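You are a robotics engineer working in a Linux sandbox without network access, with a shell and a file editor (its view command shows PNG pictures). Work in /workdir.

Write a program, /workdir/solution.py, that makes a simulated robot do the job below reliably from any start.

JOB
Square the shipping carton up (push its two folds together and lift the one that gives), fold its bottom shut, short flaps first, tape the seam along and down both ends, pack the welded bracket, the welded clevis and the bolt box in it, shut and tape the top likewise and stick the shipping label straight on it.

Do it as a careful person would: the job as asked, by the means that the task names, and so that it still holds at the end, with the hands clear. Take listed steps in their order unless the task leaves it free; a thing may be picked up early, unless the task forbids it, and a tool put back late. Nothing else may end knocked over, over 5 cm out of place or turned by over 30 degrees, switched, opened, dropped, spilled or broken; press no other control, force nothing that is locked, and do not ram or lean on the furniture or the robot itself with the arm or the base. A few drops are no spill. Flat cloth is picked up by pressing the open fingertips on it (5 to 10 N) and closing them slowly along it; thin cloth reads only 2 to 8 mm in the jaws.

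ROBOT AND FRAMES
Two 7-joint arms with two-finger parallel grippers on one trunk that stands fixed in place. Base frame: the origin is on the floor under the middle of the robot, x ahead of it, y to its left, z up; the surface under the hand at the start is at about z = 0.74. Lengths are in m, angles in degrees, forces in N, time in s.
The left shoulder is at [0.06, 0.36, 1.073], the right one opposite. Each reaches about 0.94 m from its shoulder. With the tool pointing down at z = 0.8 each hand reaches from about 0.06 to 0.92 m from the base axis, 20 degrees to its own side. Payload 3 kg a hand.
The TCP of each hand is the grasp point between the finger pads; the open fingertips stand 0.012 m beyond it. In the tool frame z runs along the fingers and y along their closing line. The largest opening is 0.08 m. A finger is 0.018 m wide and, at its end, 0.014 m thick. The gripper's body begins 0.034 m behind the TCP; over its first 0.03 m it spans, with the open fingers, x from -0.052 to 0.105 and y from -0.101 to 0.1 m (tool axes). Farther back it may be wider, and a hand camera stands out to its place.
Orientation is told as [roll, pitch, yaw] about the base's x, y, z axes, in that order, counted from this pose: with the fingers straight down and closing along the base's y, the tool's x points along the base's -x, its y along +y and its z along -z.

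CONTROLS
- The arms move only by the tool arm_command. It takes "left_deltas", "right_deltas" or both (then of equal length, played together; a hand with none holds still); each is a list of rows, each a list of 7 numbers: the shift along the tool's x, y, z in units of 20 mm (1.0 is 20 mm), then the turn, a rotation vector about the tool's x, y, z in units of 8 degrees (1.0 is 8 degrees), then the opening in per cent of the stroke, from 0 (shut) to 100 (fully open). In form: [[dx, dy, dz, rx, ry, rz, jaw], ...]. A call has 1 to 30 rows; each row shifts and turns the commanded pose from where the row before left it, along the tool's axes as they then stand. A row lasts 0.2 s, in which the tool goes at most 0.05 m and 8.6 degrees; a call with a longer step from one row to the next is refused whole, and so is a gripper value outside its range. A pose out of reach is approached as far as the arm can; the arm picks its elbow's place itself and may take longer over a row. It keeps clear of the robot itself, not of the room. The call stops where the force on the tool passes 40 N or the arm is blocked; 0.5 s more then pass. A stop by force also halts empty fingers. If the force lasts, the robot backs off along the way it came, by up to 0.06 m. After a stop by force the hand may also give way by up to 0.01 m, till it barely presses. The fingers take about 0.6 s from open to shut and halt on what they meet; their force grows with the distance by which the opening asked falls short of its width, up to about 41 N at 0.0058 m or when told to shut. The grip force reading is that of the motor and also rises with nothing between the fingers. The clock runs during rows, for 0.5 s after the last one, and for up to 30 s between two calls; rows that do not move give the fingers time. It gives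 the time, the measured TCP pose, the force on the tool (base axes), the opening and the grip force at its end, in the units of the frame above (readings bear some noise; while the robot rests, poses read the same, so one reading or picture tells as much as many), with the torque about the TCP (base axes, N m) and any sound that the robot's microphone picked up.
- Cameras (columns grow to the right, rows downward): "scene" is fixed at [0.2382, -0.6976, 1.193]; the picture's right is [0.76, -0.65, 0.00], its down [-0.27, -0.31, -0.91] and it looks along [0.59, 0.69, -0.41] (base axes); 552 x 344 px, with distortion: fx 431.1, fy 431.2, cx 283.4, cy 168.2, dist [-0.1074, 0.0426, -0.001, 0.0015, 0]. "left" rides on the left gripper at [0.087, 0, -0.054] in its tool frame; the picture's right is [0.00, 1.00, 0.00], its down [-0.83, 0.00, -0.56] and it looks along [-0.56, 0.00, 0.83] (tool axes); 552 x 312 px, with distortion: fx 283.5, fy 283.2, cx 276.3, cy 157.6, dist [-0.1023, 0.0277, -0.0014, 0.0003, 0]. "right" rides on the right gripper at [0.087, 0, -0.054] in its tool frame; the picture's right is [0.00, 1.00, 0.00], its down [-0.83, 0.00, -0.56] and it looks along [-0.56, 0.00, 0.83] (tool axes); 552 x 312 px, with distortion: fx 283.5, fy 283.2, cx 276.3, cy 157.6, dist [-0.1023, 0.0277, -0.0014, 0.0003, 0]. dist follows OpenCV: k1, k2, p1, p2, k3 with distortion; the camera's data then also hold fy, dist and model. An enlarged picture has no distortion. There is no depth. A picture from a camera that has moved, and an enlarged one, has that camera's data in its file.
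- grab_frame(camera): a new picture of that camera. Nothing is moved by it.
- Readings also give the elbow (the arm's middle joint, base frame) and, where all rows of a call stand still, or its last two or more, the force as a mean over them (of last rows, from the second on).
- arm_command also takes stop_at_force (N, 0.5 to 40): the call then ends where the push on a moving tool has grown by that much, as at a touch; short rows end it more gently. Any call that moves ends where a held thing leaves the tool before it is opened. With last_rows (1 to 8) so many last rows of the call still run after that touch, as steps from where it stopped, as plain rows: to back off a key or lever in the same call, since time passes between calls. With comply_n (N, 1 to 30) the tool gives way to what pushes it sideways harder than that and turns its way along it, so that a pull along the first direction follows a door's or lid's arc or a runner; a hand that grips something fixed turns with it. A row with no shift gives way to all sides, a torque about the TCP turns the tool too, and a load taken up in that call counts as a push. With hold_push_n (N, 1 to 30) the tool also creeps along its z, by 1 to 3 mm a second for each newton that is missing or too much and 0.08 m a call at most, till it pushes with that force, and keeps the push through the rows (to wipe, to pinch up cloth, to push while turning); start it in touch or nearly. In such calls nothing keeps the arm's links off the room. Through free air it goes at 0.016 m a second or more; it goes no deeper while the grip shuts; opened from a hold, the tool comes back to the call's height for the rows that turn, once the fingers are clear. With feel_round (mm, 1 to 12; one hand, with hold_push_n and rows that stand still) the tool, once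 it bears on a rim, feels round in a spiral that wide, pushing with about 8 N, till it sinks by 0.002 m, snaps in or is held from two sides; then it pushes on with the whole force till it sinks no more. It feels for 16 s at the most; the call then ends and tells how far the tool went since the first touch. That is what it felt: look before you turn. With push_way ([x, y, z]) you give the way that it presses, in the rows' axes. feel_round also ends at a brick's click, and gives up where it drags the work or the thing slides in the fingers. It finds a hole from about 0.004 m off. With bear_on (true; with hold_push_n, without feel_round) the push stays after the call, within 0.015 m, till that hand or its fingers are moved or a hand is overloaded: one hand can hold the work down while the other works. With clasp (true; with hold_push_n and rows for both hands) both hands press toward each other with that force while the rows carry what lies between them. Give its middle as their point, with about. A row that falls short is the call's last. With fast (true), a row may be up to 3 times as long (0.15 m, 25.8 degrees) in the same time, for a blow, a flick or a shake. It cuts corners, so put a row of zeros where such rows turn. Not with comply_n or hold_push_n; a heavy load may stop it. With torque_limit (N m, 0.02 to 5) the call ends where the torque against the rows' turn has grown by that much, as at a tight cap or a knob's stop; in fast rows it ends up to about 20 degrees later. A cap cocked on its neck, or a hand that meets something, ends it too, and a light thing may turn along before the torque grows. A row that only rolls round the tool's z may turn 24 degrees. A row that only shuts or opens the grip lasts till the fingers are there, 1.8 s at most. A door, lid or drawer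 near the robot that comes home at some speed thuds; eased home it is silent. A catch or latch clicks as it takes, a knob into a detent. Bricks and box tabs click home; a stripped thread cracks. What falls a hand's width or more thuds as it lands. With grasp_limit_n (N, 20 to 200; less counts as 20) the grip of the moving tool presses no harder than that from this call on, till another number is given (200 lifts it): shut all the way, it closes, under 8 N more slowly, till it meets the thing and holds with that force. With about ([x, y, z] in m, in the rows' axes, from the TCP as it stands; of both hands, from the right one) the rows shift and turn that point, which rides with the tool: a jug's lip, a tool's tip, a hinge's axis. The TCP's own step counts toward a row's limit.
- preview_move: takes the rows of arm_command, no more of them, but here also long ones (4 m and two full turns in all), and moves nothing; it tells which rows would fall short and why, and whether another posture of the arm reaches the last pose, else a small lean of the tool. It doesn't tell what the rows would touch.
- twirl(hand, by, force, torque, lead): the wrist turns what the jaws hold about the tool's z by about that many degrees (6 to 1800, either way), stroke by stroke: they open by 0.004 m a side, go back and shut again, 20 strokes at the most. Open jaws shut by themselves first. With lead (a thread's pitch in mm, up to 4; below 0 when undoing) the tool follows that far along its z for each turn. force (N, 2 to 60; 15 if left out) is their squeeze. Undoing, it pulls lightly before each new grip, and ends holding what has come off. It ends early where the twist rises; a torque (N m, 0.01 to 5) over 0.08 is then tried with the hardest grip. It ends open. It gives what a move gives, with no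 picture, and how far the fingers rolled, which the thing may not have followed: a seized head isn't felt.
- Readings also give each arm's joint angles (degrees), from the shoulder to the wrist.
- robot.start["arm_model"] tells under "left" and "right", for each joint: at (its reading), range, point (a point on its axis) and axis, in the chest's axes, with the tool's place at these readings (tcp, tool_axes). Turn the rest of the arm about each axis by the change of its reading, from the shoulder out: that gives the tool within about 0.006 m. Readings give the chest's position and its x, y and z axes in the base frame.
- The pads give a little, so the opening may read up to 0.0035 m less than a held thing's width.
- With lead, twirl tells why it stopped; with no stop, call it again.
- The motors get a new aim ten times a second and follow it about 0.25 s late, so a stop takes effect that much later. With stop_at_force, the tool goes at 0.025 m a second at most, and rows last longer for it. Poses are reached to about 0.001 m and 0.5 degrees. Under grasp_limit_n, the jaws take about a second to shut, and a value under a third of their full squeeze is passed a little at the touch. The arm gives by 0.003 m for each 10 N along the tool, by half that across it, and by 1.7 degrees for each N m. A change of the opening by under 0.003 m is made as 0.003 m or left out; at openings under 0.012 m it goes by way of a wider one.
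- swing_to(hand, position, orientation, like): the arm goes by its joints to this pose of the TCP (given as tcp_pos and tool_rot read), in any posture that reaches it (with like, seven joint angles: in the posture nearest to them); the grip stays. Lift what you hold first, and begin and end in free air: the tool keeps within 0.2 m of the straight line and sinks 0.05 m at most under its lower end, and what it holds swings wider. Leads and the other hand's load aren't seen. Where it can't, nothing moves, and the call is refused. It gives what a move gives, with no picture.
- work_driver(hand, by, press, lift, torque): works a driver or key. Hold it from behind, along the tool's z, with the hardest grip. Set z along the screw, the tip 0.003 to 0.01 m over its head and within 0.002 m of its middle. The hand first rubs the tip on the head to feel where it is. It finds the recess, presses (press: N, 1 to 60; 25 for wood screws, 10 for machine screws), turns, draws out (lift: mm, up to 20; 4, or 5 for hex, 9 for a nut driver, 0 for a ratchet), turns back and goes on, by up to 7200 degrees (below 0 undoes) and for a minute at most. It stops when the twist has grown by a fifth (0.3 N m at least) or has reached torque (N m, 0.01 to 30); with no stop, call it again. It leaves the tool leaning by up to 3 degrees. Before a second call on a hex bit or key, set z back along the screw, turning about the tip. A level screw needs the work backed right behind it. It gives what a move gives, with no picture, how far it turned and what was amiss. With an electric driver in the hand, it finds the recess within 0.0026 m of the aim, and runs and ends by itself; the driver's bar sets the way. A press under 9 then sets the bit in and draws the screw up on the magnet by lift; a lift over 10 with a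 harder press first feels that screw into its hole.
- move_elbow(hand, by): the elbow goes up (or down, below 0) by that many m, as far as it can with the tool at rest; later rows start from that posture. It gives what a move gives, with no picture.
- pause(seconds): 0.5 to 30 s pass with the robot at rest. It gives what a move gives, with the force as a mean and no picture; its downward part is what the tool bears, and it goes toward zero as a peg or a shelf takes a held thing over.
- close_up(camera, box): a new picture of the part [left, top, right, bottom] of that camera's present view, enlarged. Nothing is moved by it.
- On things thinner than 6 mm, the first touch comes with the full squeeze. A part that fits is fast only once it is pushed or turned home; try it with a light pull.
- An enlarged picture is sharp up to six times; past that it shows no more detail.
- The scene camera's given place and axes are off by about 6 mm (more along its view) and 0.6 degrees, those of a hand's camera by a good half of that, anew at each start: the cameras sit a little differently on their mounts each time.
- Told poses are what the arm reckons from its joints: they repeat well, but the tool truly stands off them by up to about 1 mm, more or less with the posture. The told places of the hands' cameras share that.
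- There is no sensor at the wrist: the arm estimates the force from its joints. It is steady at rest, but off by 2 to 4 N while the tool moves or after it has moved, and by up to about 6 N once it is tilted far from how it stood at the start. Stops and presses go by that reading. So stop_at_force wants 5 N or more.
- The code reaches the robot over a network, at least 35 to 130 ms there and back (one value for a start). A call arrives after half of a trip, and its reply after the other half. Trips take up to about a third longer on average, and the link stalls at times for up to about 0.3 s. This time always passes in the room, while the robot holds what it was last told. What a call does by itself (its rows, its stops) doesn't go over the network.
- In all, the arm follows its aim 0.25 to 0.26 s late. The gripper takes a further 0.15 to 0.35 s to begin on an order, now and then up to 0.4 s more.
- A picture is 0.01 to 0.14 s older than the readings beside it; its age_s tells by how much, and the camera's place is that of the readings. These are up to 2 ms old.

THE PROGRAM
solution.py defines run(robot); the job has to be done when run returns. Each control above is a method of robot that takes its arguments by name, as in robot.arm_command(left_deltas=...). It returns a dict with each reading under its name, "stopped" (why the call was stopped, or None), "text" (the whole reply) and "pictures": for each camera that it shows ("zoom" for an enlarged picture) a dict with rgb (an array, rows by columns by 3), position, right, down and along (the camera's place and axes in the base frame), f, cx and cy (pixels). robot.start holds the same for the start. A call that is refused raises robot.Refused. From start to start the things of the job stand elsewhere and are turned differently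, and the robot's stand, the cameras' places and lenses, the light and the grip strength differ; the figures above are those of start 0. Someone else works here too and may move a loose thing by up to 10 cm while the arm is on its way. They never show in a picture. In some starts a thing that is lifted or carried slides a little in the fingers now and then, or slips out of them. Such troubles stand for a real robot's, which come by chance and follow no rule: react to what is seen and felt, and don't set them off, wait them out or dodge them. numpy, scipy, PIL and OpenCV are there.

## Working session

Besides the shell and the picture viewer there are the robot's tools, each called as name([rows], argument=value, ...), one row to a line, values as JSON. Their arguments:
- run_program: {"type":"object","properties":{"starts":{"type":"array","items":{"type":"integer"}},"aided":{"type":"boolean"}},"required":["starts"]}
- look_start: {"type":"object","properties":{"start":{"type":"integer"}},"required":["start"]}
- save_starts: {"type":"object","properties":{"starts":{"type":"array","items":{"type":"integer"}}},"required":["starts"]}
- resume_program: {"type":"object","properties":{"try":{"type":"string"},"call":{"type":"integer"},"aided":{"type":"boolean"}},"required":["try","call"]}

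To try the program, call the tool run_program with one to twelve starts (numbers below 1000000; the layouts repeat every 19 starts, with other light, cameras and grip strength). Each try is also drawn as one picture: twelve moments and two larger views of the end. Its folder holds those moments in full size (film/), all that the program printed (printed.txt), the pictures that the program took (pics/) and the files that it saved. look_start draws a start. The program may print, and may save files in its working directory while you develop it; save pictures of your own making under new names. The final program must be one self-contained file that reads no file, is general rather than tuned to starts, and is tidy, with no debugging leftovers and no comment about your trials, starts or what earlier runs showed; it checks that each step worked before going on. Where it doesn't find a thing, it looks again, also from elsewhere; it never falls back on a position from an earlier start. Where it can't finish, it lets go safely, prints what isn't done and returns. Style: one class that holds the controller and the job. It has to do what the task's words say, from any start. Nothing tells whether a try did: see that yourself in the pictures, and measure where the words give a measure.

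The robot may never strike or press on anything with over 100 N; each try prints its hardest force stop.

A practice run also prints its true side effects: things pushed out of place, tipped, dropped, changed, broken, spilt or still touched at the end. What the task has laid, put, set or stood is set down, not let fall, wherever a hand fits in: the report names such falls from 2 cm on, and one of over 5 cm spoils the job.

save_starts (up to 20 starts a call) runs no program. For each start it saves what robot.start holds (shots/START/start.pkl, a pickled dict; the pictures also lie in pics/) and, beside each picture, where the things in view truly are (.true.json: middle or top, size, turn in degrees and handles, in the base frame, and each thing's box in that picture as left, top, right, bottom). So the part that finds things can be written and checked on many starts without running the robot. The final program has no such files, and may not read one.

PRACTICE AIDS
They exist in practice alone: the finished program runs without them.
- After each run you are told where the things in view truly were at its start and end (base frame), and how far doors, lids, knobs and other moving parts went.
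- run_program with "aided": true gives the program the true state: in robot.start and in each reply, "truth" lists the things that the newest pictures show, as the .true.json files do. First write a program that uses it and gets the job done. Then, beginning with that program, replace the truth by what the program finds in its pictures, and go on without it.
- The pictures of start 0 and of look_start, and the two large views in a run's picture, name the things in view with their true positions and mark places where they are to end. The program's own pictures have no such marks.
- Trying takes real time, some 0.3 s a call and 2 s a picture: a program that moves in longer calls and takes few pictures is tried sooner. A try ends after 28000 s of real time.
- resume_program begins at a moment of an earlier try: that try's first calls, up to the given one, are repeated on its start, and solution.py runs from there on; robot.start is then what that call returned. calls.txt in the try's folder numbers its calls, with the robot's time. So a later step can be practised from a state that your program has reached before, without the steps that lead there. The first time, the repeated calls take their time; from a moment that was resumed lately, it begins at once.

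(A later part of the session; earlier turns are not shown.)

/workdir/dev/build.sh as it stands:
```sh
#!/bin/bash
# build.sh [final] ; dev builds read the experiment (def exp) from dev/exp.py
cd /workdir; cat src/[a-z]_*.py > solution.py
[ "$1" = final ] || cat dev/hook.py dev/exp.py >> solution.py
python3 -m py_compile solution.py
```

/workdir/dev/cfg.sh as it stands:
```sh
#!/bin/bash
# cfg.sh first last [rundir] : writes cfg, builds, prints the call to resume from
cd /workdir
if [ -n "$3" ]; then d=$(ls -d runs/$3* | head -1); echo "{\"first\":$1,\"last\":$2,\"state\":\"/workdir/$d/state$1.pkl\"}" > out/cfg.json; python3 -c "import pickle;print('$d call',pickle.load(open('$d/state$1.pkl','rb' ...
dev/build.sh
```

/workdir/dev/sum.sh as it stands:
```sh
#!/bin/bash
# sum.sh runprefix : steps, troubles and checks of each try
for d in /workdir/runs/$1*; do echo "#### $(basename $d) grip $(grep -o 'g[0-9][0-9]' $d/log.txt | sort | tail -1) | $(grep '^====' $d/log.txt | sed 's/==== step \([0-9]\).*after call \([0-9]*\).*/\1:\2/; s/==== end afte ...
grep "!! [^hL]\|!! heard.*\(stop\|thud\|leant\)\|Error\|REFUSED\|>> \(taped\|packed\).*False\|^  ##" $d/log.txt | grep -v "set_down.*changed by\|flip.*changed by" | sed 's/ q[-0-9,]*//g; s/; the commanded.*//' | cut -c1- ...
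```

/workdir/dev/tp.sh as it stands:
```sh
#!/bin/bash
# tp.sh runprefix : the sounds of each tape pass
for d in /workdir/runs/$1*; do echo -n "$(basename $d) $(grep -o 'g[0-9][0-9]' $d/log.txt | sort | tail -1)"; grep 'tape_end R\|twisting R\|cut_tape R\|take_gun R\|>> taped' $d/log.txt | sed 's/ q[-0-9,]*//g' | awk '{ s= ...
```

```bash
cd /workdir; dev/cfg.sh 0 8; cp -r src /tmp/src_101
```

```text
(no output)
```

run_program(starts=[247,248,249,254,256,263,265,268,273,275,282,284], aided=true)

```text
start 247: the program ran to its end; ended at 1078 s after 524 calls; force stops 0; side effects: none; picture: runs/101_start247/film.png
truly, at the start (base frame, m): shipping carton middle [0.73, -0.075, 0.742], turned -90.0 degrees; welded bracket middle [0.712, 0.127, 0.759], turned -101.0 degrees; shipping carton inside top [0.685, -0.075, 0.818], turned -90.0 degrees; welded clevis middle [0.706, 0.284, 0.759], turned 32.0 degrees; bolt box middle [0.587, 0.106, 0.756], turned 147.0 degrees; shipping label middle [0.82, 0.14, 0.815], turned -90.0 degrees; shipping carton back bottom flap middle [0.641, -0.225, 0.751], turned to 0.0 degrees (shut 90.0, open 0.0); shipping carton front bottom flap middle [0.641, -0.075, 0.742], turned to 0.0 degrees (shut 90.0, open 0.0); shipping carton left bottom flap middle [0.645, -0.04, 0.748], turned to 0.0 degrees (shut 90.0, open 0.0); shipping carton right bottom flap middle [0.645, -0.26, 0.744], turned to -0.0 degrees (shut 90.0, open 0.0); label feeder middle [0.846, 0.14, 0.777], turned -90.0 degrees; shipping carton back wall middle [0.73, -0.225, 0.751], turned to 178.0 degrees (shut 90.0, open 0.0); shipping carton left wall middle [0.73, -0.04, 0.748], turned to 2.0 degrees (shut 90.0, open 0.0); shipping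 carton right wall middle [0.73, -0.26, 0.744], turned to 2.0 degrees (shut 90.0, open 0.0); shipping carton back top flap middle [0.819, -0.225, 0.751], turned to 0.0 degrees (shut 90.0, open 0.0); shipping carton front top flap middle [0.819, -0.075, 0.742], turned to 0.0 degrees (shut 90.0, open 0.0)
truly, at the end (base frame, m): shipping carton middle [0.664, -0.256, 0.792], turned 172.0 degrees; shipping label middle [0.668, -0.182, 0.845], turned -98.0 degrees; shipping carton front top flap middle [0.669, -0.219, 0.843], turned to 90.1 degrees (shut 90.0, open 0.0); red tape gun middle [0.752, -0.452, 0.769], turned 9.0 degrees; shipping carton right top flap middle [0.598, -0.168, 0.839], turned to 89.9 degrees (shut 90.0, open 0.0); shipping carton right wall middle [0.56, -0.164, 0.792], turned to 87.5 degrees (shut 90.0, open 0.0)
truly, parts that move: shipping carton back bottom flap turns from 90 (shut) to 0 (open) degrees: 0 at the start, -1 to 90.3 on the way, 90 at the end; shipping carton front bottom flap turns from 90 (shut) to 0 (open) degrees: 0 at the start, -1.2 to 90.3 on the way, 90 at the end; shipping carton left bottom flap turns from 90 (shut) to 0 (open) degrees: 0 at the start, 0 to 116.4 on the way, 89.7 at the end; shipping carton right bottom flap turns from 90 (shut) to 0 (open) degrees: -0 at the start, -0 to 118.3 on the way, 89.7 at the end; shipping carton back wall turns from 90 (shut) to 0 (open) degrees: 178 at the start, 45 to 178 on the way, 92.5 at the end; shipping carton left wall turns from 90 (shut) to 0 (open) degrees: 2 at the start, 2 to 135 on the way, 87.5 at the end; shipping carton right wall turns from 90 (shut) to 0 (open) degrees: 2 at the start, 2 to 135 on the way, 87.5 at the end; shipping carton back top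 flap turns from 90 (shut) to 0 (open) degrees: 0 at the start, -142 to 90.3 on the way, 90.2 at the end

start 248: the program ran to its end; ended at 835 s after 404 calls; force stops 0; side effects: none; picture: runs/101_start248/film.png
truly, at the start (base frame, m): shipping carton middle [0.743, -0.088, 0.742], turned -95.0 degrees; welded bracket middle [0.848, 0.288, 0.759], turned -32.0 degrees; shipping carton inside top [0.699, -0.083, 0.818], turned -95.0 degrees; welded clevis middle [0.751, 0.363, 0.759], turned -174.0 degrees; bolt box middle [0.693, 0.172, 0.756], turned 154.0 degrees; shipping label middle [0.893, 0.136, 0.815], turned -80.0 degrees; shipping carton back bottom flap middle [0.64, -0.228, 0.751], turned to 0.0 degrees (shut 90.0, open 0.0); shipping carton back wall middle [0.729, -0.237, 0.751], turned to 178.0 degrees (shut 90.0, open 0.0); shipping carton front bottom flap middle [0.655, -0.079, 0.742], turned to 0.0 degrees (shut 90.0, open 0.0); shipping carton left bottom flap middle [0.662, -0.045, 0.748], turned to 0.0 degrees (shut 90.0, open 0.0); shipping carton back top flap middle [0.817, -0.245, 0.751], turned to 0.0 degrees (shut 90.0, open 0.0); shipping carton left wall middle [0.747, -0.053, 0.748], turned to 2.0 degrees (shut 90.0, open 0.0); shipping carton front top flap middle [0.832, -0.096, 0.742], turned to 0.0 degrees (shut 90.0, open 0.0); shipping carton left top flap middle [0.831, -0.061, 0.748], turned to 0.0 degrees (shut 90.0, open 0.0); red tape gun middle [0.817, -0.503, 0.769], turned -17.0 degrees
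truly, at the end (base frame, m): shipping carton middle [0.663, -0.269, 0.792], turned 171.0 degrees; shipping label middle [0.669, -0.195, 0.845], turned -99.0 degrees; shipping carton front top flap middle [0.668, -0.231, 0.843], turned to 90.2 degrees (shut 90.0, open 0.0); shipping carton right top flap middle [0.598, -0.18, 0.839], turned to 89.9 degrees (shut 90.0, open 0.0); shipping carton right wall middle [0.56, -0.175, 0.792], turned to 87.5 degrees (shut 90.0, open 0.0); shipping carton left top flap middle [0.744, -0.205, 0.839], turned to 89.9 degrees (shut 90.0, open 0.0); shipping carton back top flap middle [0.674, -0.154, 0.843], turned to 90.2 degrees (shut 90.0, open 0.0)
truly, parts that move: shipping carton back bottom flap turns from 90 (shut) to 0 (open) degrees: 0 at the start, -1.5 to 90.3 on the way, 90 at the end; shipping carton back wall turns from 90 (shut) to 0 (open) degrees: 178 at the start, 45 to 178 on the way, 92.5 at the end; shipping carton front bottom flap turns from 90 (shut) to 0 (open) degrees: 0 at the start, -1.5 to 90.3 on the way, 90 at the end; shipping carton left bottom flap turns from 90 (shut) to 0 (open) degrees: 0 at the start, 0 to 116.6 on the way, 89.7 at the end; shipping carton back top flap turns from 90 (shut) to 0 (open) degrees: 0 at the start, -141.3 to 90.3 on the way, 90.2 at the end; shipping carton left wall turns from 90 (shut) to 0 (open) degrees: 2 at the start, 2 to 135 on the way, 87.5 at the end; shipping carton front top flap turns from 90 (shut) to 0 (open) degrees: 0 at the start, -143.1 to 90.3 on the way, 90.2 at the end; shipping carton left top flap turns from 90 (shut) to 0 (open) degrees: 0 at the start, 0 to 118.6 on the way, 89.9 at the end

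start 249: the program ran to its end; ended at 868 s after 413 calls; force stops 0; side effects: none; picture: runs/101_start249/film.png
truly, at the start (base frame, m): shipping carton middle [0.779, -0.292, 0.742], turned -101.0 degrees; welded bracket middle [0.726, -0.062, 0.759], turned -101.0 degrees; shipping carton inside top [0.735, -0.284, 0.818], turned -101.0 degrees; welded clevis middle [0.606, 0.076, 0.759], turned -38.0 degrees; bolt box middle [0.615, -0.074, 0.756], turned 27.0 degrees; shipping label middle [0.82, -0.06, 0.815], turned -90.0 degrees; shipping carton front bottom flap middle [0.692, -0.276, 0.742], turned to 0.0 degrees (shut 90.0, open 0.0); shipping carton left bottom flap middle [0.702, -0.242, 0.748], turned to 0.0 degrees (shut 90.0, open 0.0); shipping carton back bottom flap middle [0.664, -0.423, 0.751], turned to 0.0 degrees (shut 90.0, open 0.0); shipping carton right bottom flap middle [0.661, -0.458, 0.744], turned to -0.0 degrees (shut 90.0, open 0.0); label feeder middle [0.846, -0.06, 0.777], turned -90.0 degrees; shipping carton left wall middle [0.785, -0.258, 0.748], turned to 2.0 degrees (shut 90.0, open 0.0); shipping carton back wall middle [0.751, -0.439, 0.751], turned to 178.0 degrees (shut 90.0, open 0.0); shipping carton right wall middle [0.745, -0.474, 0.744], turned to 2.0 degrees (shut 90.0, open 0.0)
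truly, at the end (base frame, m): shipping carton middle [0.663, -0.347, 0.792], turned 171.0 degrees; shipping label middle [0.683, -0.273, 0.845], turned -99.0 degrees; shipping carton front top flap middle [0.669, -0.309, 0.843], turned to 90.2 degrees (shut 90.0, open 0.0); shipping carton right top flap middle [0.599, -0.257, 0.839], turned to 89.9 degrees (shut 90.0, open 0.0); shipping carton right wall middle [0.561, -0.253, 0.792], turned to 87.4 degrees (shut 90.0, open 0.0); shipping carton back top flap middle [0.674, -0.232, 0.843], turned to 90.2 degrees (shut 90.0, open 0.0); shipping carton left top flap middle [0.744, -0.284, 0.839], turned to 89.9 degrees (shut 90.0, open 0.0); red tape gun middle [0.749, -0.651, 0.769], turned 9.0 degrees; shipping carton left wall middle [0.782, -0.288, 0.792], turned to 87.4 degrees (shut 90.0, open 0.0)
truly, parts that move: shipping carton front bottom flap turns from 90 (shut) to 0 (open) degrees: 0 at the start, -1.9 to 90.3 on the way, 90 at the end; shipping carton left bottom flap turns from 90 (shut) to 0 (open) degrees: 0 at the start, 0 to 116 on the way, 89.7 at the end; shipping carton back bottom flap turns from 90 (shut) to 0 (open) degrees: 0 at the start, -3 to 90.3 on the way, 90 at the end; shipping carton right bottom flap turns from 90 (shut) to 0 (open) degrees: -0 at the start, -0 to 116.7 on the way, 89.7 at the end; shipping carton left wall turns from 90 (shut) to 0 (open) degrees: 2 at the start, 2 to 135 on the way, 87.4 at the end; shipping carton back wall turns from 90 (shut) to 0 (open) degrees: 178 at the start, 45 to 178 on the way, 92.6 at the end; shipping carton right wall turns from 90 (shut) to 0 (open) degrees: 2 at the start, 2 to 135 on the way, 87.4 at the end; shipping carton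 back top flap turns from 90 (shut) to 0 (open) degrees: 0 at the start, -141.7 to 90.3 on the way, 90.2 at the end

start 254: the program ran to its end; ended at 823 s after 392 calls; force stops 0; side effects: none; picture: runs/101_start254/film.png
truly, at the start (base frame, m): shipping carton middle [0.695, -0.197, 0.742], turned -79.0 degrees; welded bracket middle [0.691, 0.17, 0.759], turned 160.0 degrees; shipping carton inside top [0.652, -0.205, 0.818], turned -79.0 degrees; welded clevis middle [0.806, 0.172, 0.759], turned -112.0 degrees; bolt box middle [0.676, 0.048, 0.756], turned 170.0 degrees; shipping label middle [0.764, 0.011, 0.815], turned -89.0 degrees; shipping carton back bottom flap middle [0.636, -0.361, 0.751], turned to 0.0 degrees (shut 90.0, open 0.0); label feeder middle [0.79, 0.011, 0.777], turned -89.0 degrees; shipping carton front bottom flap middle [0.608, -0.214, 0.742], turned to 0.0 degrees (shut 90.0, open 0.0); shipping carton left bottom flap middle [0.605, -0.179, 0.748], turned to 0.0 degrees (shut 90.0, open 0.0); shipping carton right bottom flap middle [0.647, -0.395, 0.744], turned to -0.0 degrees (shut 90.0, open 0.0); shipping carton back wall middle [0.724, -0.344, 0.751], turned to 178.0 degrees (shut 90.0, open 0.0); shipping carton left wall middle [0.689, -0.162, 0.748], turned to 2.0 degrees (shut 90.0, open 0.0)
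truly, at the end (base frame, m): shipping carton middle [0.663, -0.33, 0.792], turned 172.0 degrees; shipping label middle [0.668, -0.255, 0.845], turned -99.0 degrees; shipping carton front top flap middle [0.669, -0.293, 0.843], turned to 90.2 degrees (shut 90.0, open 0.0); shipping carton right top flap middle [0.599, -0.242, 0.839], turned to 89.9 degrees (shut 90.0, open 0.0); shipping carton right wall middle [0.561, -0.237, 0.792], turned to 87.4 degrees (shut 90.0, open 0.0); shipping carton back top flap middle [0.674, -0.215, 0.843], turned to 90.2 degrees (shut 90.0, open 0.0); shipping carton left top flap middle [0.744, -0.266, 0.839], turned to 89.9 degrees (shut 90.0, open 0.0); red tape gun middle [0.762, -0.518, 0.769], turned 14.0 degrees
truly, parts that move: shipping carton back bottom flap turns from 90 (shut) to 0 (open) degrees: 0 at the start, -0.7 to 90.3 on the way, 90 at the end; shipping carton front bottom flap turns from 90 (shut) to 0 (open) degrees: 0 at the start, -0.9 to 90.3 on the way, 90 at the end; shipping carton left bottom flap turns from 90 (shut) to 0 (open) degrees: 0 at the start, 0 to 117.5 on the way, 89.7 at the end; shipping carton right bottom flap turns from 90 (shut) to 0 (open) degrees: -0 at the start, -0 to 118.4 on the way, 89.7 at the end; shipping carton back wall turns from 90 (shut) to 0 (open) degrees: 178 at the start, 45 to 178 on the way, 92.6 at the end; shipping carton left wall turns from 90 (shut) to 0 (open) degrees: 2 at the start, 2 to 135 on the way, 87.4 at the end; shipping carton back top flap turns from 90 (shut) to 0 (open) degrees: 0 at the start, -142.4 to 90.3 on the way, 90.2 at the end; shipping carton front top flap turns from 90 (shut) to 0 (open) degrees: 0 at the start, -142.1 to 90.3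 on the way, 90.2 at the end

start 256: the program ran to its end; ended at 964 s after 472 calls; force stops 0; side effects: none; picture: runs/101_start256/film.png
truly, at the start (base frame, m): shipping carton middle [0.73, -0.225, 0.742], turned -90.0 degrees; welded bracket middle [0.693, -0.057, 0.759], turned -128.0 degrees; shipping carton inside top [0.685, -0.225, 0.818], turned -90.0 degrees; welded clevis middle [0.646, 0.134, 0.759], turned -104.0 degrees; bolt box middle [0.768, 0.122, 0.756], turned 112.0 degrees; shipping label middle [0.82, -0.01, 0.815], turned -90.0 degrees; shipping carton back bottom flap middle [0.641, -0.375, 0.751], turned to 0.0 degrees (shut 90.0, open 0.0); shipping carton front bottom flap middle [0.641, -0.225, 0.742], turned to 0.0 degrees (shut 90.0, open 0.0); shipping carton right bottom flap middle [0.645, -0.41, 0.744], turned to -0.0 degrees (shut 90.0, open 0.0); shipping carton left bottom flap middle [0.645, -0.19, 0.748], turned to 0.0 degrees (shut 90.0, open 0.0); label feeder middle [0.846, -0.01, 0.777], turned -90.0 degrees; shipping carton back wall middle [0.73, -0.375, 0.751], turned to 178.0 degrees (shut 90.0, open 0.0); shipping carton right wall middle [0.73, -0.41, 0.744], turned to 2.0 degrees (shut 90.0, open 0.0); shipping carton left wall middle [0.73, -0.19, 0.748], turned to 2.0 degrees (shut 90.0, open 0.0)
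truly, at the end (base frame, m): shipping carton middle [0.667, -0.349, 0.792], turned 173.0 degrees; shipping label middle [0.671, -0.274, 0.845], turned -97.0 degrees; shipping carton front top flap middle [0.671, -0.311, 0.843], turned to 90.2 degrees (shut 90.0, open 0.0); shipping carton right top flap middle [0.599, -0.263, 0.839], turned to 89.9 degrees (shut 90.0, open 0.0); shipping carton right wall middle [0.561, -0.26, 0.792], turned to 87.4 degrees (shut 90.0, open 0.0); shipping carton back top flap middle [0.674, -0.234, 0.843], turned to 90.2 degrees (shut 90.0, open 0.0); shipping carton left top flap middle [0.745, -0.283, 0.839], turned to 89.9 degrees (shut 90.0, open 0.0); red tape gun middle [0.757, -0.603, 0.769], turned 10.0 degrees; shipping carton back wall middle [0.678, -0.196, 0.792], turned to 92.6 degrees (shut 90.0, open 0.0)
truly, parts that move: shipping carton back bottom flap turns from 90 (shut) to 0 (open) degrees: 0 at the start, -1.5 to 90.3 on the way, 90 at the end; shipping carton front bottom flap turns from 90 (shut) to 0 (open) degrees: 0 at the start, -1.8 to 90.3 on the way, 90 at the end; shipping carton right bottom flap turns from 90 (shut) to 0 (open) degrees: -0 at the start, -0 to 120.5 on the way, 89.7 at the end; shipping carton left bottom flap turns from 90 (shut) to 0 (open) degrees: 0 at the start, 0 to 115.3 on the way, 89.7 at the end; shipping carton back wall turns from 90 (shut) to 0 (open) degrees: 178 at the start, 45 to 178 on the way, 92.6 at the end; shipping carton right wall turns from 90 (shut) to 0 (open) degrees: 2 at the start, 2 to 135 on the way, 87.4 at the end; shipping carton left wall turns from 90 (shut) to 0 (open) degrees: 2 at the start, 2 to 135 on the way, 87.4 at the end; shipping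 carton back top flap turns from 90 (shut) to 0 (open) degrees: 0 at the start, -143.2 to 90.3 on the way, 90.2 at the end

start 263: the program ran to its end; ended at 851 s after 412 calls; force stops 0; side effects: none; picture: runs/101_start263/film.png
truly, at the start (base frame, m): shipping carton middle [0.73, -0.225, 0.742], turned -90.0 degrees; welded bracket middle [0.73, 0.077, 0.759], turned 176.0 degrees; shipping carton inside top [0.685, -0.225, 0.818], turned -90.0 degrees; welded clevis middle [0.765, 0.165, 0.759], turned 121.0 degrees; bolt box middle [0.585, 0.034, 0.756], turned 146.0 degrees; shipping label middle [0.82, -0.01, 0.815], turned -90.0 degrees; shipping carton back bottom flap middle [0.641, -0.375, 0.751], turned to 0.0 degrees (shut 90.0, open 0.0); shipping carton right bottom flap middle [0.645, -0.41, 0.744], turned to -0.0 degrees (shut 90.0, open 0.0); shipping carton front bottom flap middle [0.641, -0.225, 0.742], turned to 0.0 degrees (shut 90.0, open 0.0); shipping carton left bottom flap middle [0.645, -0.19, 0.748], turned to 0.0 degrees (shut 90.0, open 0.0); shipping carton back wall middle [0.73, -0.375, 0.751], turned to 178.0 degrees (shut 90.0, open 0.0); shipping carton right wall middle [0.73, -0.41, 0.744], turned to 2.0 degrees (shut 90.0, open 0.0); shipping carton left wall middle [0.73, -0.19, 0.748], turned to 2.0 degrees (shut 90.0, open 0.0); label feeder middle [0.846, -0.01, 0.777], turned -90.0 degrees; shipping carton back top flap middle [0.819, -0.375, 0.751], turned to 0.0 degrees (shut 90.0, open 0.0); shipping carton right top flap middle [0.815, -0.41, 0.744], turned to -0.0 degrees (shut 90.0, open 0.0)
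truly, at the end (base frame, m): shipping carton middle [0.665, -0.348, 0.792], turned 172.0 degrees; shipping label middle [0.676, -0.273, 0.845], turned -98.0 degrees; shipping carton front top flap middle [0.67, -0.311, 0.843], turned to 90.2 degrees (shut 90.0, open 0.0); shipping carton right top flap middle [0.599, -0.26, 0.839], turned to 89.9 degrees (shut 90.0, open 0.0); shipping carton right wall middle [0.561, -0.256, 0.792], turned to 87.4 degrees (shut 90.0, open 0.0); shipping carton back top flap middle [0.674, -0.233, 0.843], turned to 90.2 degrees (shut 90.0, open 0.0); shipping carton left top flap middle [0.745, -0.284, 0.839], turned to 89.9 degrees (shut 90.0, open 0.0); red tape gun middle [0.75, -0.603, 0.769], turned 10.0 degrees; shipping carton left wall middle [0.783, -0.287, 0.792], turned to 87.4 degrees (shut 90.0, open 0.0); shipping carton back wall middle [0.68, -0.195, 0.792], turned to 92.6 degrees (shut 90.0, open 0.0)
truly, parts that move: shipping carton back bottom flap turns from 90 (shut) to 0 (open) degrees: 0 at the start, -1.7 to 90.3 on the way, 90 at the end; shipping carton right bottom flap turns from 90 (shut) to 0 (open) degrees: -0 at the start, -0 to 119.8 on the way, 89.7 at the end; shipping carton front bottom flap turns from 90 (shut) to 0 (open) degrees: 0 at the start, -1.3 to 90.3 on the way, 90 at the end; shipping carton left bottom flap turns from 90 (shut) to 0 (open) degrees: 0 at the start, 0 to 112.8 on the way, 89.7 at the end; shipping carton back wall turns from 90 (shut) to 0 (open) degrees: 178 at the start, 45 to 178 on the way, 92.6 at the end; shipping carton right wall turns from 90 (shut) to 0 (open) degrees: 2 at the start, 2 to 135 on the way, 87.4 at the end; shipping carton left wall turns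 from 90 (shut) to 0 (open) degrees: 2 at the start, 2 to 135 on the way, 87.4 at the end; shipping carton back top flap turns from 90 (shut) to 0 (open) degrees: 0 at the start, -142.1 to 90.3 on the way, 90.2 at the end

start 265: the program ran to its end; ended at 1264 s after 637 calls; force stops 3, the hardest at 40 N; side effects: none; picture: runs/101_start265/film.png
truly, at the start (base frame, m): shipping carton middle [0.73, -0.275, 0.742], turned -90.0 degrees; welded bracket middle [0.638, -0.13, 0.759], turned -179.0 degrees; shipping carton inside top [0.686, -0.275, 0.818], turned -90.0 degrees; welded clevis middle [0.626, 0.086, 0.759], turned -176.0 degrees; bolt box middle [0.709, -0.048, 0.756], turned -74.0 degrees; shipping label middle [0.82, -0.06, 0.815], turned -90.0 degrees; shipping carton back bottom flap middle [0.641, -0.425, 0.751], turned to 0.0 degrees (shut 90.0, open 0.0); shipping carton front bottom flap middle [0.641, -0.275, 0.742], turned to 0.0 degrees (shut 90.0, open 0.0); shipping carton left bottom flap middle [0.645, -0.24, 0.748], turned to 0.0 degrees (shut 90.0, open 0.0); shipping carton right bottom flap middle [0.645, -0.46, 0.744], turned to -0.0 degrees (shut 90.0, open 0.0); shipping carton back wall middle [0.73, -0.425, 0.751], turned to 178.0 degrees (shut 90.0, open 0.0)
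truly, at the end (base frame, m): shipping carton middle [0.663, -0.347, 0.792], turned 172.0 degrees; shipping label middle [0.493, 0.484, 1.007], turned 51.0 degrees; shipping carton front top flap middle [0.668, -0.309, 0.843], turned to 90.1 degrees (shut 90.0, open 0.0); shipping carton back top flap middle [0.672, -0.232, 0.843], turned to 90.1 degrees (shut 90.0, open 0.0); shipping carton left top flap middle [0.743, -0.282, 0.839], turned to 89.8 degrees (shut 90.0, open 0.0); shipping carton right top flap middle [0.598, -0.259, 0.839], turned to 89.8 degrees (shut 90.0, open 0.0); shipping carton back wall middle [0.677, -0.194, 0.792], turned to 92.6 degrees (shut 90.0, open 0.0); shipping carton left wall middle [0.781, -0.285, 0.792], turned to 87.4 degrees (shut 90.0, open 0.0); shipping carton right wall middle [0.56, -0.255, 0.792], turned to 87.4 degrees (shut 90.0, open 0.0); label feeder middle [0.846, -0.06, 0.777], turned -90.0 degrees; red tape gun middle [0.748, -0.626, 0.769], turned -8.0 degrees
truly, parts that move: shipping carton back bottom flap turns from 90 (shut) to 0 (open) degrees: 0 at the start, -1.2 to 90.3 on the way, 90 at the end; shipping carton front bottom flap turns from 90 (shut) to 0 (open) degrees: 0 at the start, -2.4 to 90.3 on the way, 90 at the end; shipping carton left bottom flap turns from 90 (shut) to 0 (open) degrees: 0 at the start, 0 to 117.8 on the way, 89.7 at the end; shipping carton right bottom flap turns from 90 (shut) to 0 (open) degrees: -0 at the start, -0 to 119.2 on the way, 89.7 at the end; shipping carton back wall turns from 90 (shut) to 0 (open) degrees: 178 at the start, 45 to 178 on the way, 92.6 at the end; shipping carton right wall turns from 90 (shut) to 0 (open) degrees: 2 at the start, 2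 to 135 on the way, 87.4 at the end; shipping carton back top flap turns from 90 (shut) to 0 (open) degrees: 0 at the start, -142.8 to 90.3 on the way, 90.1 at the end; shipping carton left wall turns from 90 (shut) to 0 (open) degrees: 2 at the start, 2 to 135 on the way, 87.4 at the end
RuntimeError: stopped in row 3 (right hand): the force on the tool passed its limit at 40 N (the rea

start 268: the program ran to its end; ended at 950 s after 450 calls; force stops 0; side effects: none; picture: runs/101_start268/film.png
truly, at the start (base frame, m): shipping carton middle [0.779, -0.292, 0.742], turned -101.0 degrees; welded bracket middle [0.726, -0.062, 0.759], turned -101.0 degrees; shipping carton inside top [0.735, -0.284, 0.818], turned -101.0 degrees; welded clevis middle [0.606, 0.076, 0.759], turned -38.0 degrees; bolt box middle [0.615, -0.074, 0.756], turned 27.0 degrees; shipping label middle [0.82, -0.06, 0.815], turned -90.0 degrees; shipping carton back bottom flap middle [0.664, -0.423, 0.751], turned to 0.0 degrees (shut 90.0, open 0.0); shipping carton right bottom flap middle [0.661, -0.458, 0.744], turned to -0.0 degrees (shut 90.0, open 0.0); shipping carton front bottom flap middle [0.692, -0.276, 0.742], turned to 0.0 degrees (shut 90.0, open 0.0); shipping carton left bottom flap middle [0.702, -0.242, 0.748], turned to 0.0 degrees (shut 90.0, open 0.0); shipping carton back wall middle [0.751, -0.439, 0.751], turned to 178.0 degrees (shut 90.0, open 0.0)
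truly, at the end (base frame, m): shipping carton middle [0.664, -0.346, 0.792], turned 172.0 degrees; shipping label middle [0.672, -0.271, 0.845], turned -98.0 degrees; shipping carton front top flap middle [0.669, -0.308, 0.843], turned to 90.2 degrees (shut 90.0, open 0.0); shipping carton right top flap middle [0.598, -0.258, 0.839], turned to 89.9 degrees (shut 90.0, open 0.0); shipping carton right wall middle [0.56, -0.254, 0.792], turned to 87.4 degrees (shut 90.0, open 0.0); shipping carton back top flap middle [0.673, -0.23, 0.843], turned to 90.2 degrees (shut 90.0, open 0.0); shipping carton left top flap middle [0.744, -0.281, 0.839], turned to 89.9 degrees (shut 90.0, open 0.0); red tape gun middle [0.752, -0.652, 0.769], turned 10.0 degrees
truly, parts that move: shipping carton back bottom flap turns from 90 (shut) to 0 (open) degrees: 0 at the start, -1.2 to 90.3 on the way, 90 at the end; shipping carton right bottom flap turns from 90 (shut) to 0 (open) degrees: -0 at the start, -0 to 118.5 on the way, 89.7 at the end; shipping carton front bottom flap turns from 90 (shut) to 0 (open) degrees: 0 at the start, -1.4 to 90.3 on the way, 90 at the end; shipping carton left bottom flap turns from 90 (shut) to 0 (open) degrees: 0 at the start, 0 to 115.8 on the way, 89.7 at the end; shipping carton back wall turns from 90 (shut) to 0 (open) degrees: 178 at the start, 45 to 178 on the way, 92.6 at the end; shipping carton left wall turns from 90 (shut) to 0 (open) degrees: 2 at the start, 2 to 135 on the way, 87.4 at the end; shipping carton back top flap turns from 90 (shut) to 0 (open) degrees: 0 at the start, -142.2 to 90.3 on the way, 90.2 at the end; shipping carton front top flap turns from 90 (shut) to 0 (open) degrees: 0 at the start, -142.5 to 90.3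 on the way, 90.2 at the end

start 273: the program ran to its end; ended at 879 s after 420 calls; force stops 1, the hardest at 40 N; side effects: none; picture: runs/101_start273/film.png
truly, at the start (base frame, m): shipping carton middle [0.695, -0.197, 0.742], turned -79.0 degrees; welded bracket middle [0.691, 0.17, 0.759], turned 160.0 degrees; shipping carton inside top [0.652, -0.205, 0.818], turned -79.0 degrees; welded clevis middle [0.806, 0.173, 0.759], turned -112.0 degrees; bolt box middle [0.676, 0.048, 0.756], turned 170.0 degrees; shipping label middle [0.764, 0.011, 0.815], turned -89.0 degrees; shipping carton back bottom flap middle [0.637, -0.361, 0.751], turned to 0.0 degrees (shut 90.0, open 0.0); shipping carton right bottom flap middle [0.647, -0.394, 0.744], turned to -0.0 degrees (shut 90.0, open 0.0); shipping carton front bottom flap middle [0.608, -0.214, 0.742], turned to 0.0 degrees (shut 90.0, open 0.0); shipping carton left bottom flap middle [0.605, -0.178, 0.748], turned to 0.0 degrees (shut 90.0, open 0.0); label feeder middle [0.79, 0.012, 0.777], turned -89.0 degrees; shipping carton back wall middle [0.724, -0.344, 0.751], turned to 178.0 degrees (shut 90.0, open 0.0); shipping carton right wall middle [0.731, -0.379, 0.744], turned to 2.0 degrees (shut 90.0, open 0.0); shipping carton left wall middle [0.689, -0.162, 0.748], turned to 2.0 degrees (shut 90.0, open 0.0); shipping carton back top flap middle [0.811, -0.327, 0.751], turned to 0.0 degrees (shut 90.0, open 0.0); shipping carton front top flap middle [0.783, -0.18, 0.742], turned to 0.0 degrees (shut 90.0, open 0.0)
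truly, at the end (base frame, m): shipping carton middle [0.663, -0.329, 0.792], turned 172.0 degrees; shipping label middle [0.676, -0.251, 0.845], turned -98.0 degrees; shipping carton front top flap middle [0.668, -0.292, 0.843], turned to 90.2 degrees (shut 90.0, open 0.0); shipping carton right top flap middle [0.598, -0.241, 0.839], turned to 89.9 degrees (shut 90.0, open 0.0); shipping carton right wall middle [0.56, -0.237, 0.792], turned to 87.4 degrees (shut 90.0, open 0.0); shipping carton back top flap middle [0.673, -0.214, 0.843], turned to 90.2 degrees (shut 90.0, open 0.0); shipping carton left top flap middle [0.743, -0.265, 0.839], turned to 89.9 degrees (shut 90.0, open 0.0); red tape gun middle [0.762, -0.522, 0.769], turned 15.0 degrees
truly, parts that move: shipping carton back bottom flap turns from 90 (shut) to 0 (open) degrees: 0 at the start, -0.7 to 90.3 on the way, 90 at the end; shipping carton right bottom flap turns from 90 (shut) to 0 (open) degrees: -0 at the start, -0 to 118.5 on the way, 89.7 at the end; shipping carton front bottom flap turns from 90 (shut) to 0 (open) degrees: 0 at the start, -0.8 to 90.3 on the way, 90 at the end; shipping carton left bottom flap turns from 90 (shut) to 0 (open) degrees: 0 at the start, 0 to 114.6 on the way, 89.7 at the end; shipping carton back wall turns from 90 (shut) to 0 (open) degrees: 178 at the start, 45 to 178 on the way, 92.6 at the end; shipping carton right wall turns from 90 (shut) to 0 (open) degrees: 2 at the start, 2 to 135 on the way, 87.4 at the end; shipping carton left wall turns from 90 (shut) to 0 (open) degrees: 2 at the start, 2 to 135 on the way, 87.4 at the end; shipping carton back top flap turns from 90 (shut) to 0 (open) degrees: 0 at the start, -143 to 90.3 on the way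, 90.2 at the end

start 275: the program ran to its end; ended at 912 s after 428 calls; force stops 3, the hardest at 42 N; side effects: none; picture: runs/101_start275/film.png
truly, at the start (base frame, m): shipping carton middle [0.73, -0.225, 0.742], turned -90.0 degrees; welded bracket middle [0.693, -0.057, 0.759], turned -128.0 degrees; shipping carton inside top [0.685, -0.225, 0.818], turned -90.0 degrees; welded clevis middle [0.646, 0.134, 0.759], turned -104.0 degrees; bolt box middle [0.768, 0.122, 0.756], turned 112.0 degrees; shipping label middle [0.82, -0.01, 0.815], turned -90.0 degrees; shipping carton left bottom flap middle [0.645, -0.19, 0.748], turned to 0.0 degrees (shut 90.0, open 0.0); shipping carton front bottom flap middle [0.641, -0.225, 0.742], turned to 0.0 degrees (shut 90.0, open 0.0); shipping carton back bottom flap middle [0.641, -0.375, 0.751], turned to 0.0 degrees (shut 90.0, open 0.0); shipping carton right bottom flap middle [0.645, -0.41, 0.744], turned to -0.0 degrees (shut 90.0, open 0.0); shipping carton left wall middle [0.73, -0.19, 0.748], turned to 2.0 degrees (shut 90.0, open 0.0); label feeder middle [0.846, -0.01, 0.777], turned -90.0 degrees; shipping carton back wall middle [0.73, -0.375, 0.751], turned to 178.0 degrees (shut 90.0, open 0.0); shipping carton right wall middle [0.73, -0.41, 0.744], turned to 2.0 degrees (shut 90.0, open 0.0)
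truly, at the end (base frame, m): shipping carton middle [0.668, -0.35, 0.792], turned 173.0 degrees; shipping label middle [0.491, 0.47, 1.015], turned 89.0 degrees; shipping carton back top flap middle [0.676, -0.235, 0.843], turned to 90.1 degrees (shut 90.0, open 0.0); shipping carton front top flap middle [0.673, -0.312, 0.843], turned to 90.1 degrees (shut 90.0, open 0.0); shipping carton left top flap middle [0.748, -0.284, 0.839], turned to 89.8 degrees (shut 90.0, open 0.0); shipping carton right top flap middle [0.602, -0.262, 0.839], turned to 89.8 degrees (shut 90.0, open 0.0); shipping carton back wall middle [0.681, -0.197, 0.792], turned to 92.5 degrees (shut 90.0, open 0.0); shipping carton left wall middle [0.786, -0.287, 0.792], turned to 87.5 degrees (shut 90.0, open 0.0); shipping carton right wall middle [0.564, -0.259, 0.792], turned to 87.5 degrees (shut 90.0, open 0.0); shipping carton front bottom flap middle [0.673, -0.312, 0.742], turned to 90.0 degrees (shut 90.0, open 0.0); label feeder middle [0.846, -0.01, 0.777], turned -90.0 degrees; red tape gun middle [0.752, -0.604, 0.769], turned 10.0 degrees; leaflet middle [1.099, -0.32, 0.873], turned -90.0 degrees
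truly, parts that move: shipping carton left bottom flap turns from 90 (shut) to 0 (open) degrees: 0 at the start, 0 to 117 on the way, 89.7 at the end; shipping carton front bottom flap turns from 90 (shut) to 0 (open) degrees: 0 at the start, -1.3 to 90.2 on the way, 90 at the end; shipping carton back bottom flap turns from 90 (shut) to 0 (open) degrees: 0 at the start, -1.5 to 90.3 on the way, 90 at the end; shipping carton right bottom flap turns from 90 (shut) to 0 (open) degrees: -0 at the start, -0 to 117.9 on the way, 89.7 at the end; shipping carton left wall turns from 90 (shut) to 0 (open) degrees: 2 at the start, 2 to 135 on the way, 87.5 at the end; shipping carton back wall turns from 90 (shut) to 0 (open) degrees: 178 at the start, 45 to 178 on the way, 92.5 at the end; shipping carton right wall turns from 90 (shut) to 0 (open) degrees: 2 at the start, 2 to 135 on the way, 87.5 at the end; shipping carton back top flap turns from 90 (shut) to 0 (open) degrees: 0 at the start, -142.8 to 90.3 on the way, 90.1 at the end
RuntimeError: stopped in row 3 (right hand): the force on the tool passed its limit at 40 N (the rea

start 282: the program ran to its end; ended at 852 s after 401 calls; force stops 0; side effects: none; picture: runs/101_start282/film.png
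truly, at the start (base frame, m): shipping carton middle [0.73, -0.225, 0.742], turned -90.0 degrees; welded bracket middle [0.73, 0.077, 0.759], turned 176.0 degrees; shipping carton inside top [0.685, -0.225, 0.818], turned -90.0 degrees; welded clevis middle [0.765, 0.165, 0.759], turned 121.0 degrees; bolt box middle [0.585, 0.034, 0.756], turned 146.0 degrees; shipping label middle [0.82, -0.01, 0.815], turned -90.0 degrees; shipping carton front bottom flap middle [0.641, -0.225, 0.742], turned to 0.0 degrees (shut 90.0, open 0.0); shipping carton left bottom flap middle [0.645, -0.19, 0.748], turned to 0.0 degrees (shut 90.0, open 0.0); shipping carton back bottom flap middle [0.641, -0.375, 0.751], turned to 0.0 degrees (shut 90.0, open 0.0); shipping carton right bottom flap middle [0.645, -0.41, 0.744], turned to -0.0 degrees (shut 90.0, open 0.0); shipping carton left wall middle [0.73, -0.19, 0.748], turned to 2.0 degrees (shut 90.0, open 0.0); shipping carton back wall middle [0.73, -0.375, 0.751], turned to 178.0 degrees (shut 90.0, open 0.0); shipping carton right wall middle [0.73, -0.41, 0.744], turned to 2.0 degrees (shut 90.0, open 0.0); shipping carton left top flap middle [0.815, -0.19, 0.748], turned to 0.0 degrees (shut 90.0, open 0.0); shipping carton front top flap middle [0.819, -0.225, 0.742], turned to 0.0 degrees (shut 90.0, open 0.0); shipping carton back top flap middle [0.819, -0.375, 0.751], turned to 0.0 degrees (shut 90.0, open 0.0)
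truly, at the end (base frame, m): shipping carton middle [0.663, -0.346, 0.792], turned 171.0 degrees; shipping label middle [0.676, -0.27, 0.845], turned -99.0 degrees; shipping carton front top flap middle [0.669, -0.309, 0.843], turned to 90.2 degrees (shut 90.0, open 0.0); shipping carton right top flap middle [0.6, -0.257, 0.839], turned to 89.9 degrees (shut 90.0, open 0.0); shipping carton right wall middle [0.562, -0.252, 0.792], turned to 87.4 degrees (shut 90.0, open 0.0); shipping carton back top flap middle [0.675, -0.231, 0.843], turned to 90.2 degrees (shut 90.0, open 0.0); shipping carton left top flap middle [0.745, -0.283, 0.839], turned to 89.9 degrees (shut 90.0, open 0.0); red tape gun middle [0.746, -0.604, 0.769], turned 9.0 degrees; shipping carton left wall middle [0.783, -0.288, 0.792], turned to 87.4 degrees (shut 90.0, open 0.0)
truly, parts that move: shipping carton front bottom flap turns from 90 (shut) to 0 (open) degrees: 0 at the start, -1.5 to 90.3 on the way, 90 at the end; shipping carton left bottom flap turns from 90 (shut) to 0 (open) degrees: 0 at the start, 0 to 116.3 on the way, 89.7 at the end; shipping carton back bottom flap turns from 90 (shut) to 0 (open) degrees: 0 at the start, -1.5 to 90.3 on the way, 90 at the end; shipping carton right bottom flap turns from 90 (shut) to 0 (open) degrees: -0 at the start, -0 to 119.9 on the way, 89.7 at the end; shipping carton left wall turns from 90 (shut) to 0 (open) degrees: 2 at the start, 2 to 135 on the way, 87.4 at the end; shipping carton back wall turns from 90 (shut) to 0 (open) degrees: 178 at the start, 45 to 178 on the way, 92.6 at the end; shipping carton right wall turns from 90 (shut) to 0 (open) degrees: 2 at the start, 2 to 135 on the way, 87.4 at the end; shipping carton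 left top flap turns from 90 (shut) to 0 (open) degrees: 0 at the start, 0 to 118.8 on the way, 89.9 at the end

start 284: the program ran to its end; ended at 833 s after 400 calls; force stops 0; side effects: none; picture: runs/101_start284/film.png
truly, at the start (base frame, m): shipping carton middle [0.73, -0.275, 0.742], turned -90.0 degrees; welded bracket middle [0.638, -0.13, 0.759], turned -180.0 degrees; shipping carton inside top [0.685, -0.275, 0.818], turned -90.0 degrees; welded clevis middle [0.626, 0.086, 0.759], turned -176.0 degrees; bolt box middle [0.709, -0.048, 0.756], turned -74.0 degrees; shipping label middle [0.82, -0.06, 0.815], turned -90.0 degrees; shipping carton back bottom flap middle [0.641, -0.425, 0.751], turned to 0.0 degrees (shut 90.0, open 0.0); shipping carton front bottom flap middle [0.641, -0.275, 0.742], turned to 0.0 degrees (shut 90.0, open 0.0); shipping carton left bottom flap middle [0.645, -0.24, 0.748], turned to 0.0 degrees (shut 90.0, open 0.0); shipping carton right bottom flap middle [0.645, -0.46, 0.744], turned to -0.0 degrees (shut 90.0, open 0.0); shipping carton back wall middle [0.73, -0.425, 0.751], turned to 178.0 degrees (shut 90.0, open 0.0); shipping carton left wall middle [0.73, -0.24, 0.748], turned to 2.0 degrees (shut 90.0, open 0.0); shipping carton right wall middle [0.73, -0.46, 0.744], turned to 2.0 degrees (shut 90.0, open 0.0); label feeder middle [0.846, -0.06, 0.777], turned -90.0 degrees; shipping carton back top flap middle [0.819, -0.425, 0.751], turned to 0.0 degrees (shut 90.0, open 0.0); shipping carton left top flap middle [0.815, -0.24, 0.748], turned to 0.0 degrees (shut 90.0, open 0.0)
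truly, at the end (base frame, m): shipping carton middle [0.661, -0.349, 0.792], turned 171.0 degrees; shipping label middle [0.668, -0.271, 0.845], turned -99.0 degrees; shipping carton front top flap middle [0.667, -0.311, 0.843], turned to 90.2 degrees (shut 90.0, open 0.0); shipping carton right top flap middle [0.597, -0.259, 0.839], turned to 89.9 degrees (shut 90.0, open 0.0); shipping carton right wall middle [0.559, -0.255, 0.792], turned to 87.5 degrees (shut 90.0, open 0.0); shipping carton back top flap middle [0.673, -0.234, 0.843], turned to 90.2 degrees (shut 90.0, open 0.0); shipping carton left top flap middle [0.742, -0.285, 0.839], turned to 89.9 degrees (shut 90.0, open 0.0); red tape gun middle [0.75, -0.653, 0.769], turned 9.0 degrees; shipping carton left wall middle [0.78, -0.289, 0.792], turned to 87.5 degrees (shut 90.0, open 0.0); shipping carton back wall middle [0.678, -0.196, 0.792], turned to 92.5 degrees (shut 90.0, open 0.0)
truly, parts that move: shipping carton back bottom flap turns from 90 (shut) to 0 (open) degrees: 0 at the start, -1.5 to 90.3 on the way, 90 at the end; shipping carton front bottom flap turns from 90 (shut) to 0 (open) degrees: 0 at the start, -1.5 to 90.2 on the way, 90 at the end; shipping carton left bottom flap turns from 90 (shut) to 0 (open) degrees: 0 at the start, 0 to 114.8 on the way, 89.7 at the end; shipping carton right bottom flap turns from 90 (shut) to 0 (open) degrees: -0 at the start, -0 to 120 on the way, 89.7 at the end; shipping carton back wall turns from 90 (shut) to 0 (open) degrees: 178 at the start, 45 to 178 on the way, 92.5 at the end; shipping carton left wall turns from 90 (shut) to 0 (open) degrees: 2 at the start, 2 to 135 on the way, 87.5 at the end; shipping carton right wall turns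 from 90 (shut) to 0 (open) degrees: 2 at the start, 2 to 135 on the way, 87.5 at the end; shipping carton back top flap turns from 90 (shut) to 0 (open) degrees: 0 at the start, -142.9 to 90.3 on the way, 90.2 at the end
```

```bash
cd /workdir; N=8 W=170 dev/sum.sh 101; dev/tp.sh 101
```

```text
#### 101_start247 grip g39 | 0:0 1:6 2:91 3:125 4:181 5:203 6:316 7:354 8:492 end 523 
#281 555 put_in/travel R 544,282,886 F0,-2,3 w0.0g29 !! stopped in row 3 (right hand): the held thing left the tool
    raise RuntimeError(self.state["stopped"] or "a pose is out of reach")
RuntimeError: stopped in row 3 (right hand): the held thing left the tool
  >> packed ('bolt box',) False
  >> taped () False
#### 101_start248 grip g44 | 0:0 1:6 2:73 3:107 4:164 5:186 6:281 7:319 8:372 end 403 
#348 720 draw_tape/tape_end R 404,-148,958 F-2,3,-5 w21.9g44 !! right hand out of reach, approached as far as the arm can: row 4 (row 4: joint 2, 4 at its end (1 is at th
#### 101_start249 grip g23 | 0:0 1:6 2:104 3:139 4:193 5:215 6:288 7:327 8:382 end 412 
#### 101_start254 grip g28 | 0:0 1:6 2:72 3:106 4:161 5:183 6:269 7:307 8:360 end 390 
#### 101_start256 grip g21 | 0:0 1:6 2:98 3:132 4:255 5:277 6:348 7:387 8:440 end 470 
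#14 28 relay/travel L 664,5,829 F1,-0,3 w0.0g16 !! stopped in row 4 (left hand): the held thing left the tool
    raise RuntimeError(self.state["stopped"] or "a pose is out of reach")
RuntimeError: stopped in row 4 (left hand): the held thing left the tool
  >> taped () False
#### 101_start263 grip g34 | 0:0 1:6 2:88 3:123 4:178 5:200 6:288 7:327 8:381 end 410 
#### 101_start265 grip g39 | 0:0 1:6 2:105 3:140 4:254 5:276 6:347 7:385 8:579 
#14 29 relay/travel L 676,25,868 F1,1,-0 w0.0g30 !! stopped in row 5 (left hand): the held thing left the tool
    raise RuntimeError(self.state["stopped"] or "a pose is out of reach")
RuntimeError: stopped in row 5 (left hand): the held thing left the tool
#151 277 tape_once/draw_tape R 712,-576,913 F0,-1,3 w0.0g29 !! stopped in row 8 (right hand): the held thing left the tool
    raise RuntimeError(self.state["stopped"] or "a pose is out of reach")
RuntimeError: stopped in row 8 (right hand): the held thing left the tool
  >> taped () False
#178 327 mend/drag_gun R 763,-608,806 F-2,-0,2 w40.0 !! stopped in row 2 (right hand): the force on the tool changed by as much as was asked
#### 101_start268 grip g40 | 0:0 1:6 2:105 3:140 4:197 5:219 6:329 7:366 8:419 end 449 
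#228 464 put_in/pick R 571,93,815 F0,1,-1 w0.0g30 !! stopped in row 3 (right hand): the held thing left the tool
    raise RuntimeError(self.state["stopped"] or "a pose is out of reach")
RuntimeError: stopped in row 3 (right hand): the held thing left the tool
  >> packed ('bracket',) False
#294 604 put_in/travel R 674,-5,951 F2,3,0 w34.3 !! heard: thud stopped in row 21 (right hand): the held thing left the tool
    raise RuntimeError(self.state["stopped"] or "a pose is out of reach")
RuntimeError: stopped in row 21 (right hand): the held thing left the tool
  >> packed ('bolt box',) False
#### 101_start273 grip g28 | 0:0 1:6 2:74 3:109 4:164 5:186 6:281 7:321 8:376 end 418 
#383 805 take_label/grip L 719,10,838 F-1,1,0 w0.4g27 !! stopped in row 1 (left hand): the force on the tool passed its limit at 40 N (the readings are from after the sto
    raise RuntimeError(self.state["stopped"] or "a pose is out of reach")
RuntimeError: stopped in row 1 (left hand): the force on the tool passed its limit at 40 N (the readings are from after the stop)
#### 101_start275 grip g41 | 0:0 1:6 2:79 3:113 4:168 5:190 6:274 7:312 8:366 
#394 852 rest/travel L 576,-265,999 F-14,1,-31 w10.2 !! left hand out of reach, approached as far as the arm can: row 2 (row 2: the arm would meet the other arm; short by
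    raise RuntimeError(self.state["stopped"] or "a pose is out of reach")
RuntimeError: a pose is out of reach
#398 856 let_go/let_go L 576,-265,1000 F-14,3,-33 w30.4 !! left hand out of reach, approached as far as the arm can: row 1 (row 1: the arm would meet the other arm; short
#401 859 rest/travel L 578,-265,1015 F-10,1,-21 w30.4 !! left hand out of reach, approached as far as the arm can: row 1 (row 1: the arm would meet the other arm; short b
#402 860 rest/travel R 673,-303,1043 F-0,-1,1 w67.9 !! stopped in row 4 (right hand): the force on the tool passed its limit at 42 N (the readings are from after the stop
#414 889 rest/travel L 579,-268,992 F-1,-0,2 w10.2 !! left hand out of reach, approached as far as the arm can: row 2 (row 2: the arm would meet the other arm; short by 0
    raise RuntimeError(self.state["stopped"] or "a pose is out of reach")
#### 101_start282 grip g31 | 0:0 1:6 2:79 3:113 4:168 5:190 6:278 7:317 8:369 end 399 
#### 101_start284 grip g28 | 0:0 1:6 2:95 3:129 4:184 5:206 6:277 7:315 8:368 end 398 
#11 25 relay/pick L 705,-29,794 F1,-0,1 w71.1 !! stopped in row 2 (left hand): the force on the tool changed by as much as was asked
101_start247 g39
   1.8r 1.8. 1.8r 1.8. 1.8r 1.8r 1.8. 1.8r cccS True
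   1.8r 1.8. 1.8r 1.8. 1.8r 2.4. 3.3. 3.9. cccccccc False
   1.8r 1.8. 1.8r 1.8. 2.0r 2.0r 2.0r 2.0. cSr True
101_start248 g44
   1.9r 1.9. 1.9r 1.9. 1.9r 1.9r 1.9. 1.9r cccS True
   1.9r 1.9. 1.9r 1.9. 1.9. 1.9r 1.9. 1.9r cSr True
101_start249 g23
   1.9rr 2.2r 2.5r 2.5. 2.5r cccS True
   1.9rr 2.8r 3.1r 3.1r 3.4. cccccS True
101_start254 g28
   1.9r 1.9. 1.9r 1.9. 2.5r 2.6r 2.6r 2.6. cccS True
   1.9r 1.9. 1.9r 1.9. 2.2r 2.2r 2.2. 2.2r cSr True
101_start256 g21
   2.1rr 2.6. 2.9. 3.1. 3.1. cccccS False
   2.1rr 2.1r 2.6r 2.6. 2.9r cccS True
   2.1rr 2.1r 2.9r 2.9. 2.9r cccS True
101_start263 g34
   1.8r 1.8. 1.8r 1.8. 2.1r 2.1r 2.1r 2.1. cccS True
   1.8r 1.8. 1.8r 1.8. 2.1r 2.1r 2.1r 2.1. cSr True
101_start265 g39
    False
   1.9r 1.9. 1.9r 1.9. 2.1r 2.1r 2.1. 2.1r cccS True
    False
   1.9r 1.9. 1.9r 1.9. 1.9r 2.3. 3.4. 3.8. cccccccc False
   1.9r 1.9. 1.9r 1.9. 2.2r 2.2r 2.3r 2.2Sr ccSccrS True
101_start268 g40
   1.8r 1.8. 1.8r 1.8. 1.8r 1.8r 1.8. 1.8r cccS True
   1.8r 1.8. 1.8r 1.8. 1.8r 1.8r 1.8. 1.8r cSr True
101_start273 g28
   2.0r 2.0. 2.0r 2.0. 2.1r 2.1r 2.1. 2.1r cccS True
   2.0r 2.0. 2.0r 2.0. 2.3r 2.5r 2.5r 2.5. cSr True
101_start275 g41
   2.0r 2.0. 2.0r 2.0. 2.0r 2.0r 2.0. 2.0r cccS True
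   2.0r 2.0. 2.0r 2.0. 2.0r 2.0r 2.0. 2.0r cSr True
101_start282 g31
   2.0r 2.0. 2.0r 2.0. 2.0r 2.0r 2.0. 2.0r cccS True
   2.0rr 2.0. 2.0r 2.0. 2.0r 2.0r 2.0. 2.0r cSr True
101_start284 g28
   2.0r 2.0. 2.0r 2.0. 2.6r 2.6r 2.6. 2.6r cccS True
   2.0r 2.0. 2.0r 2.0. 2.3r 2.6r 2.6. 2.6r cSr True
```

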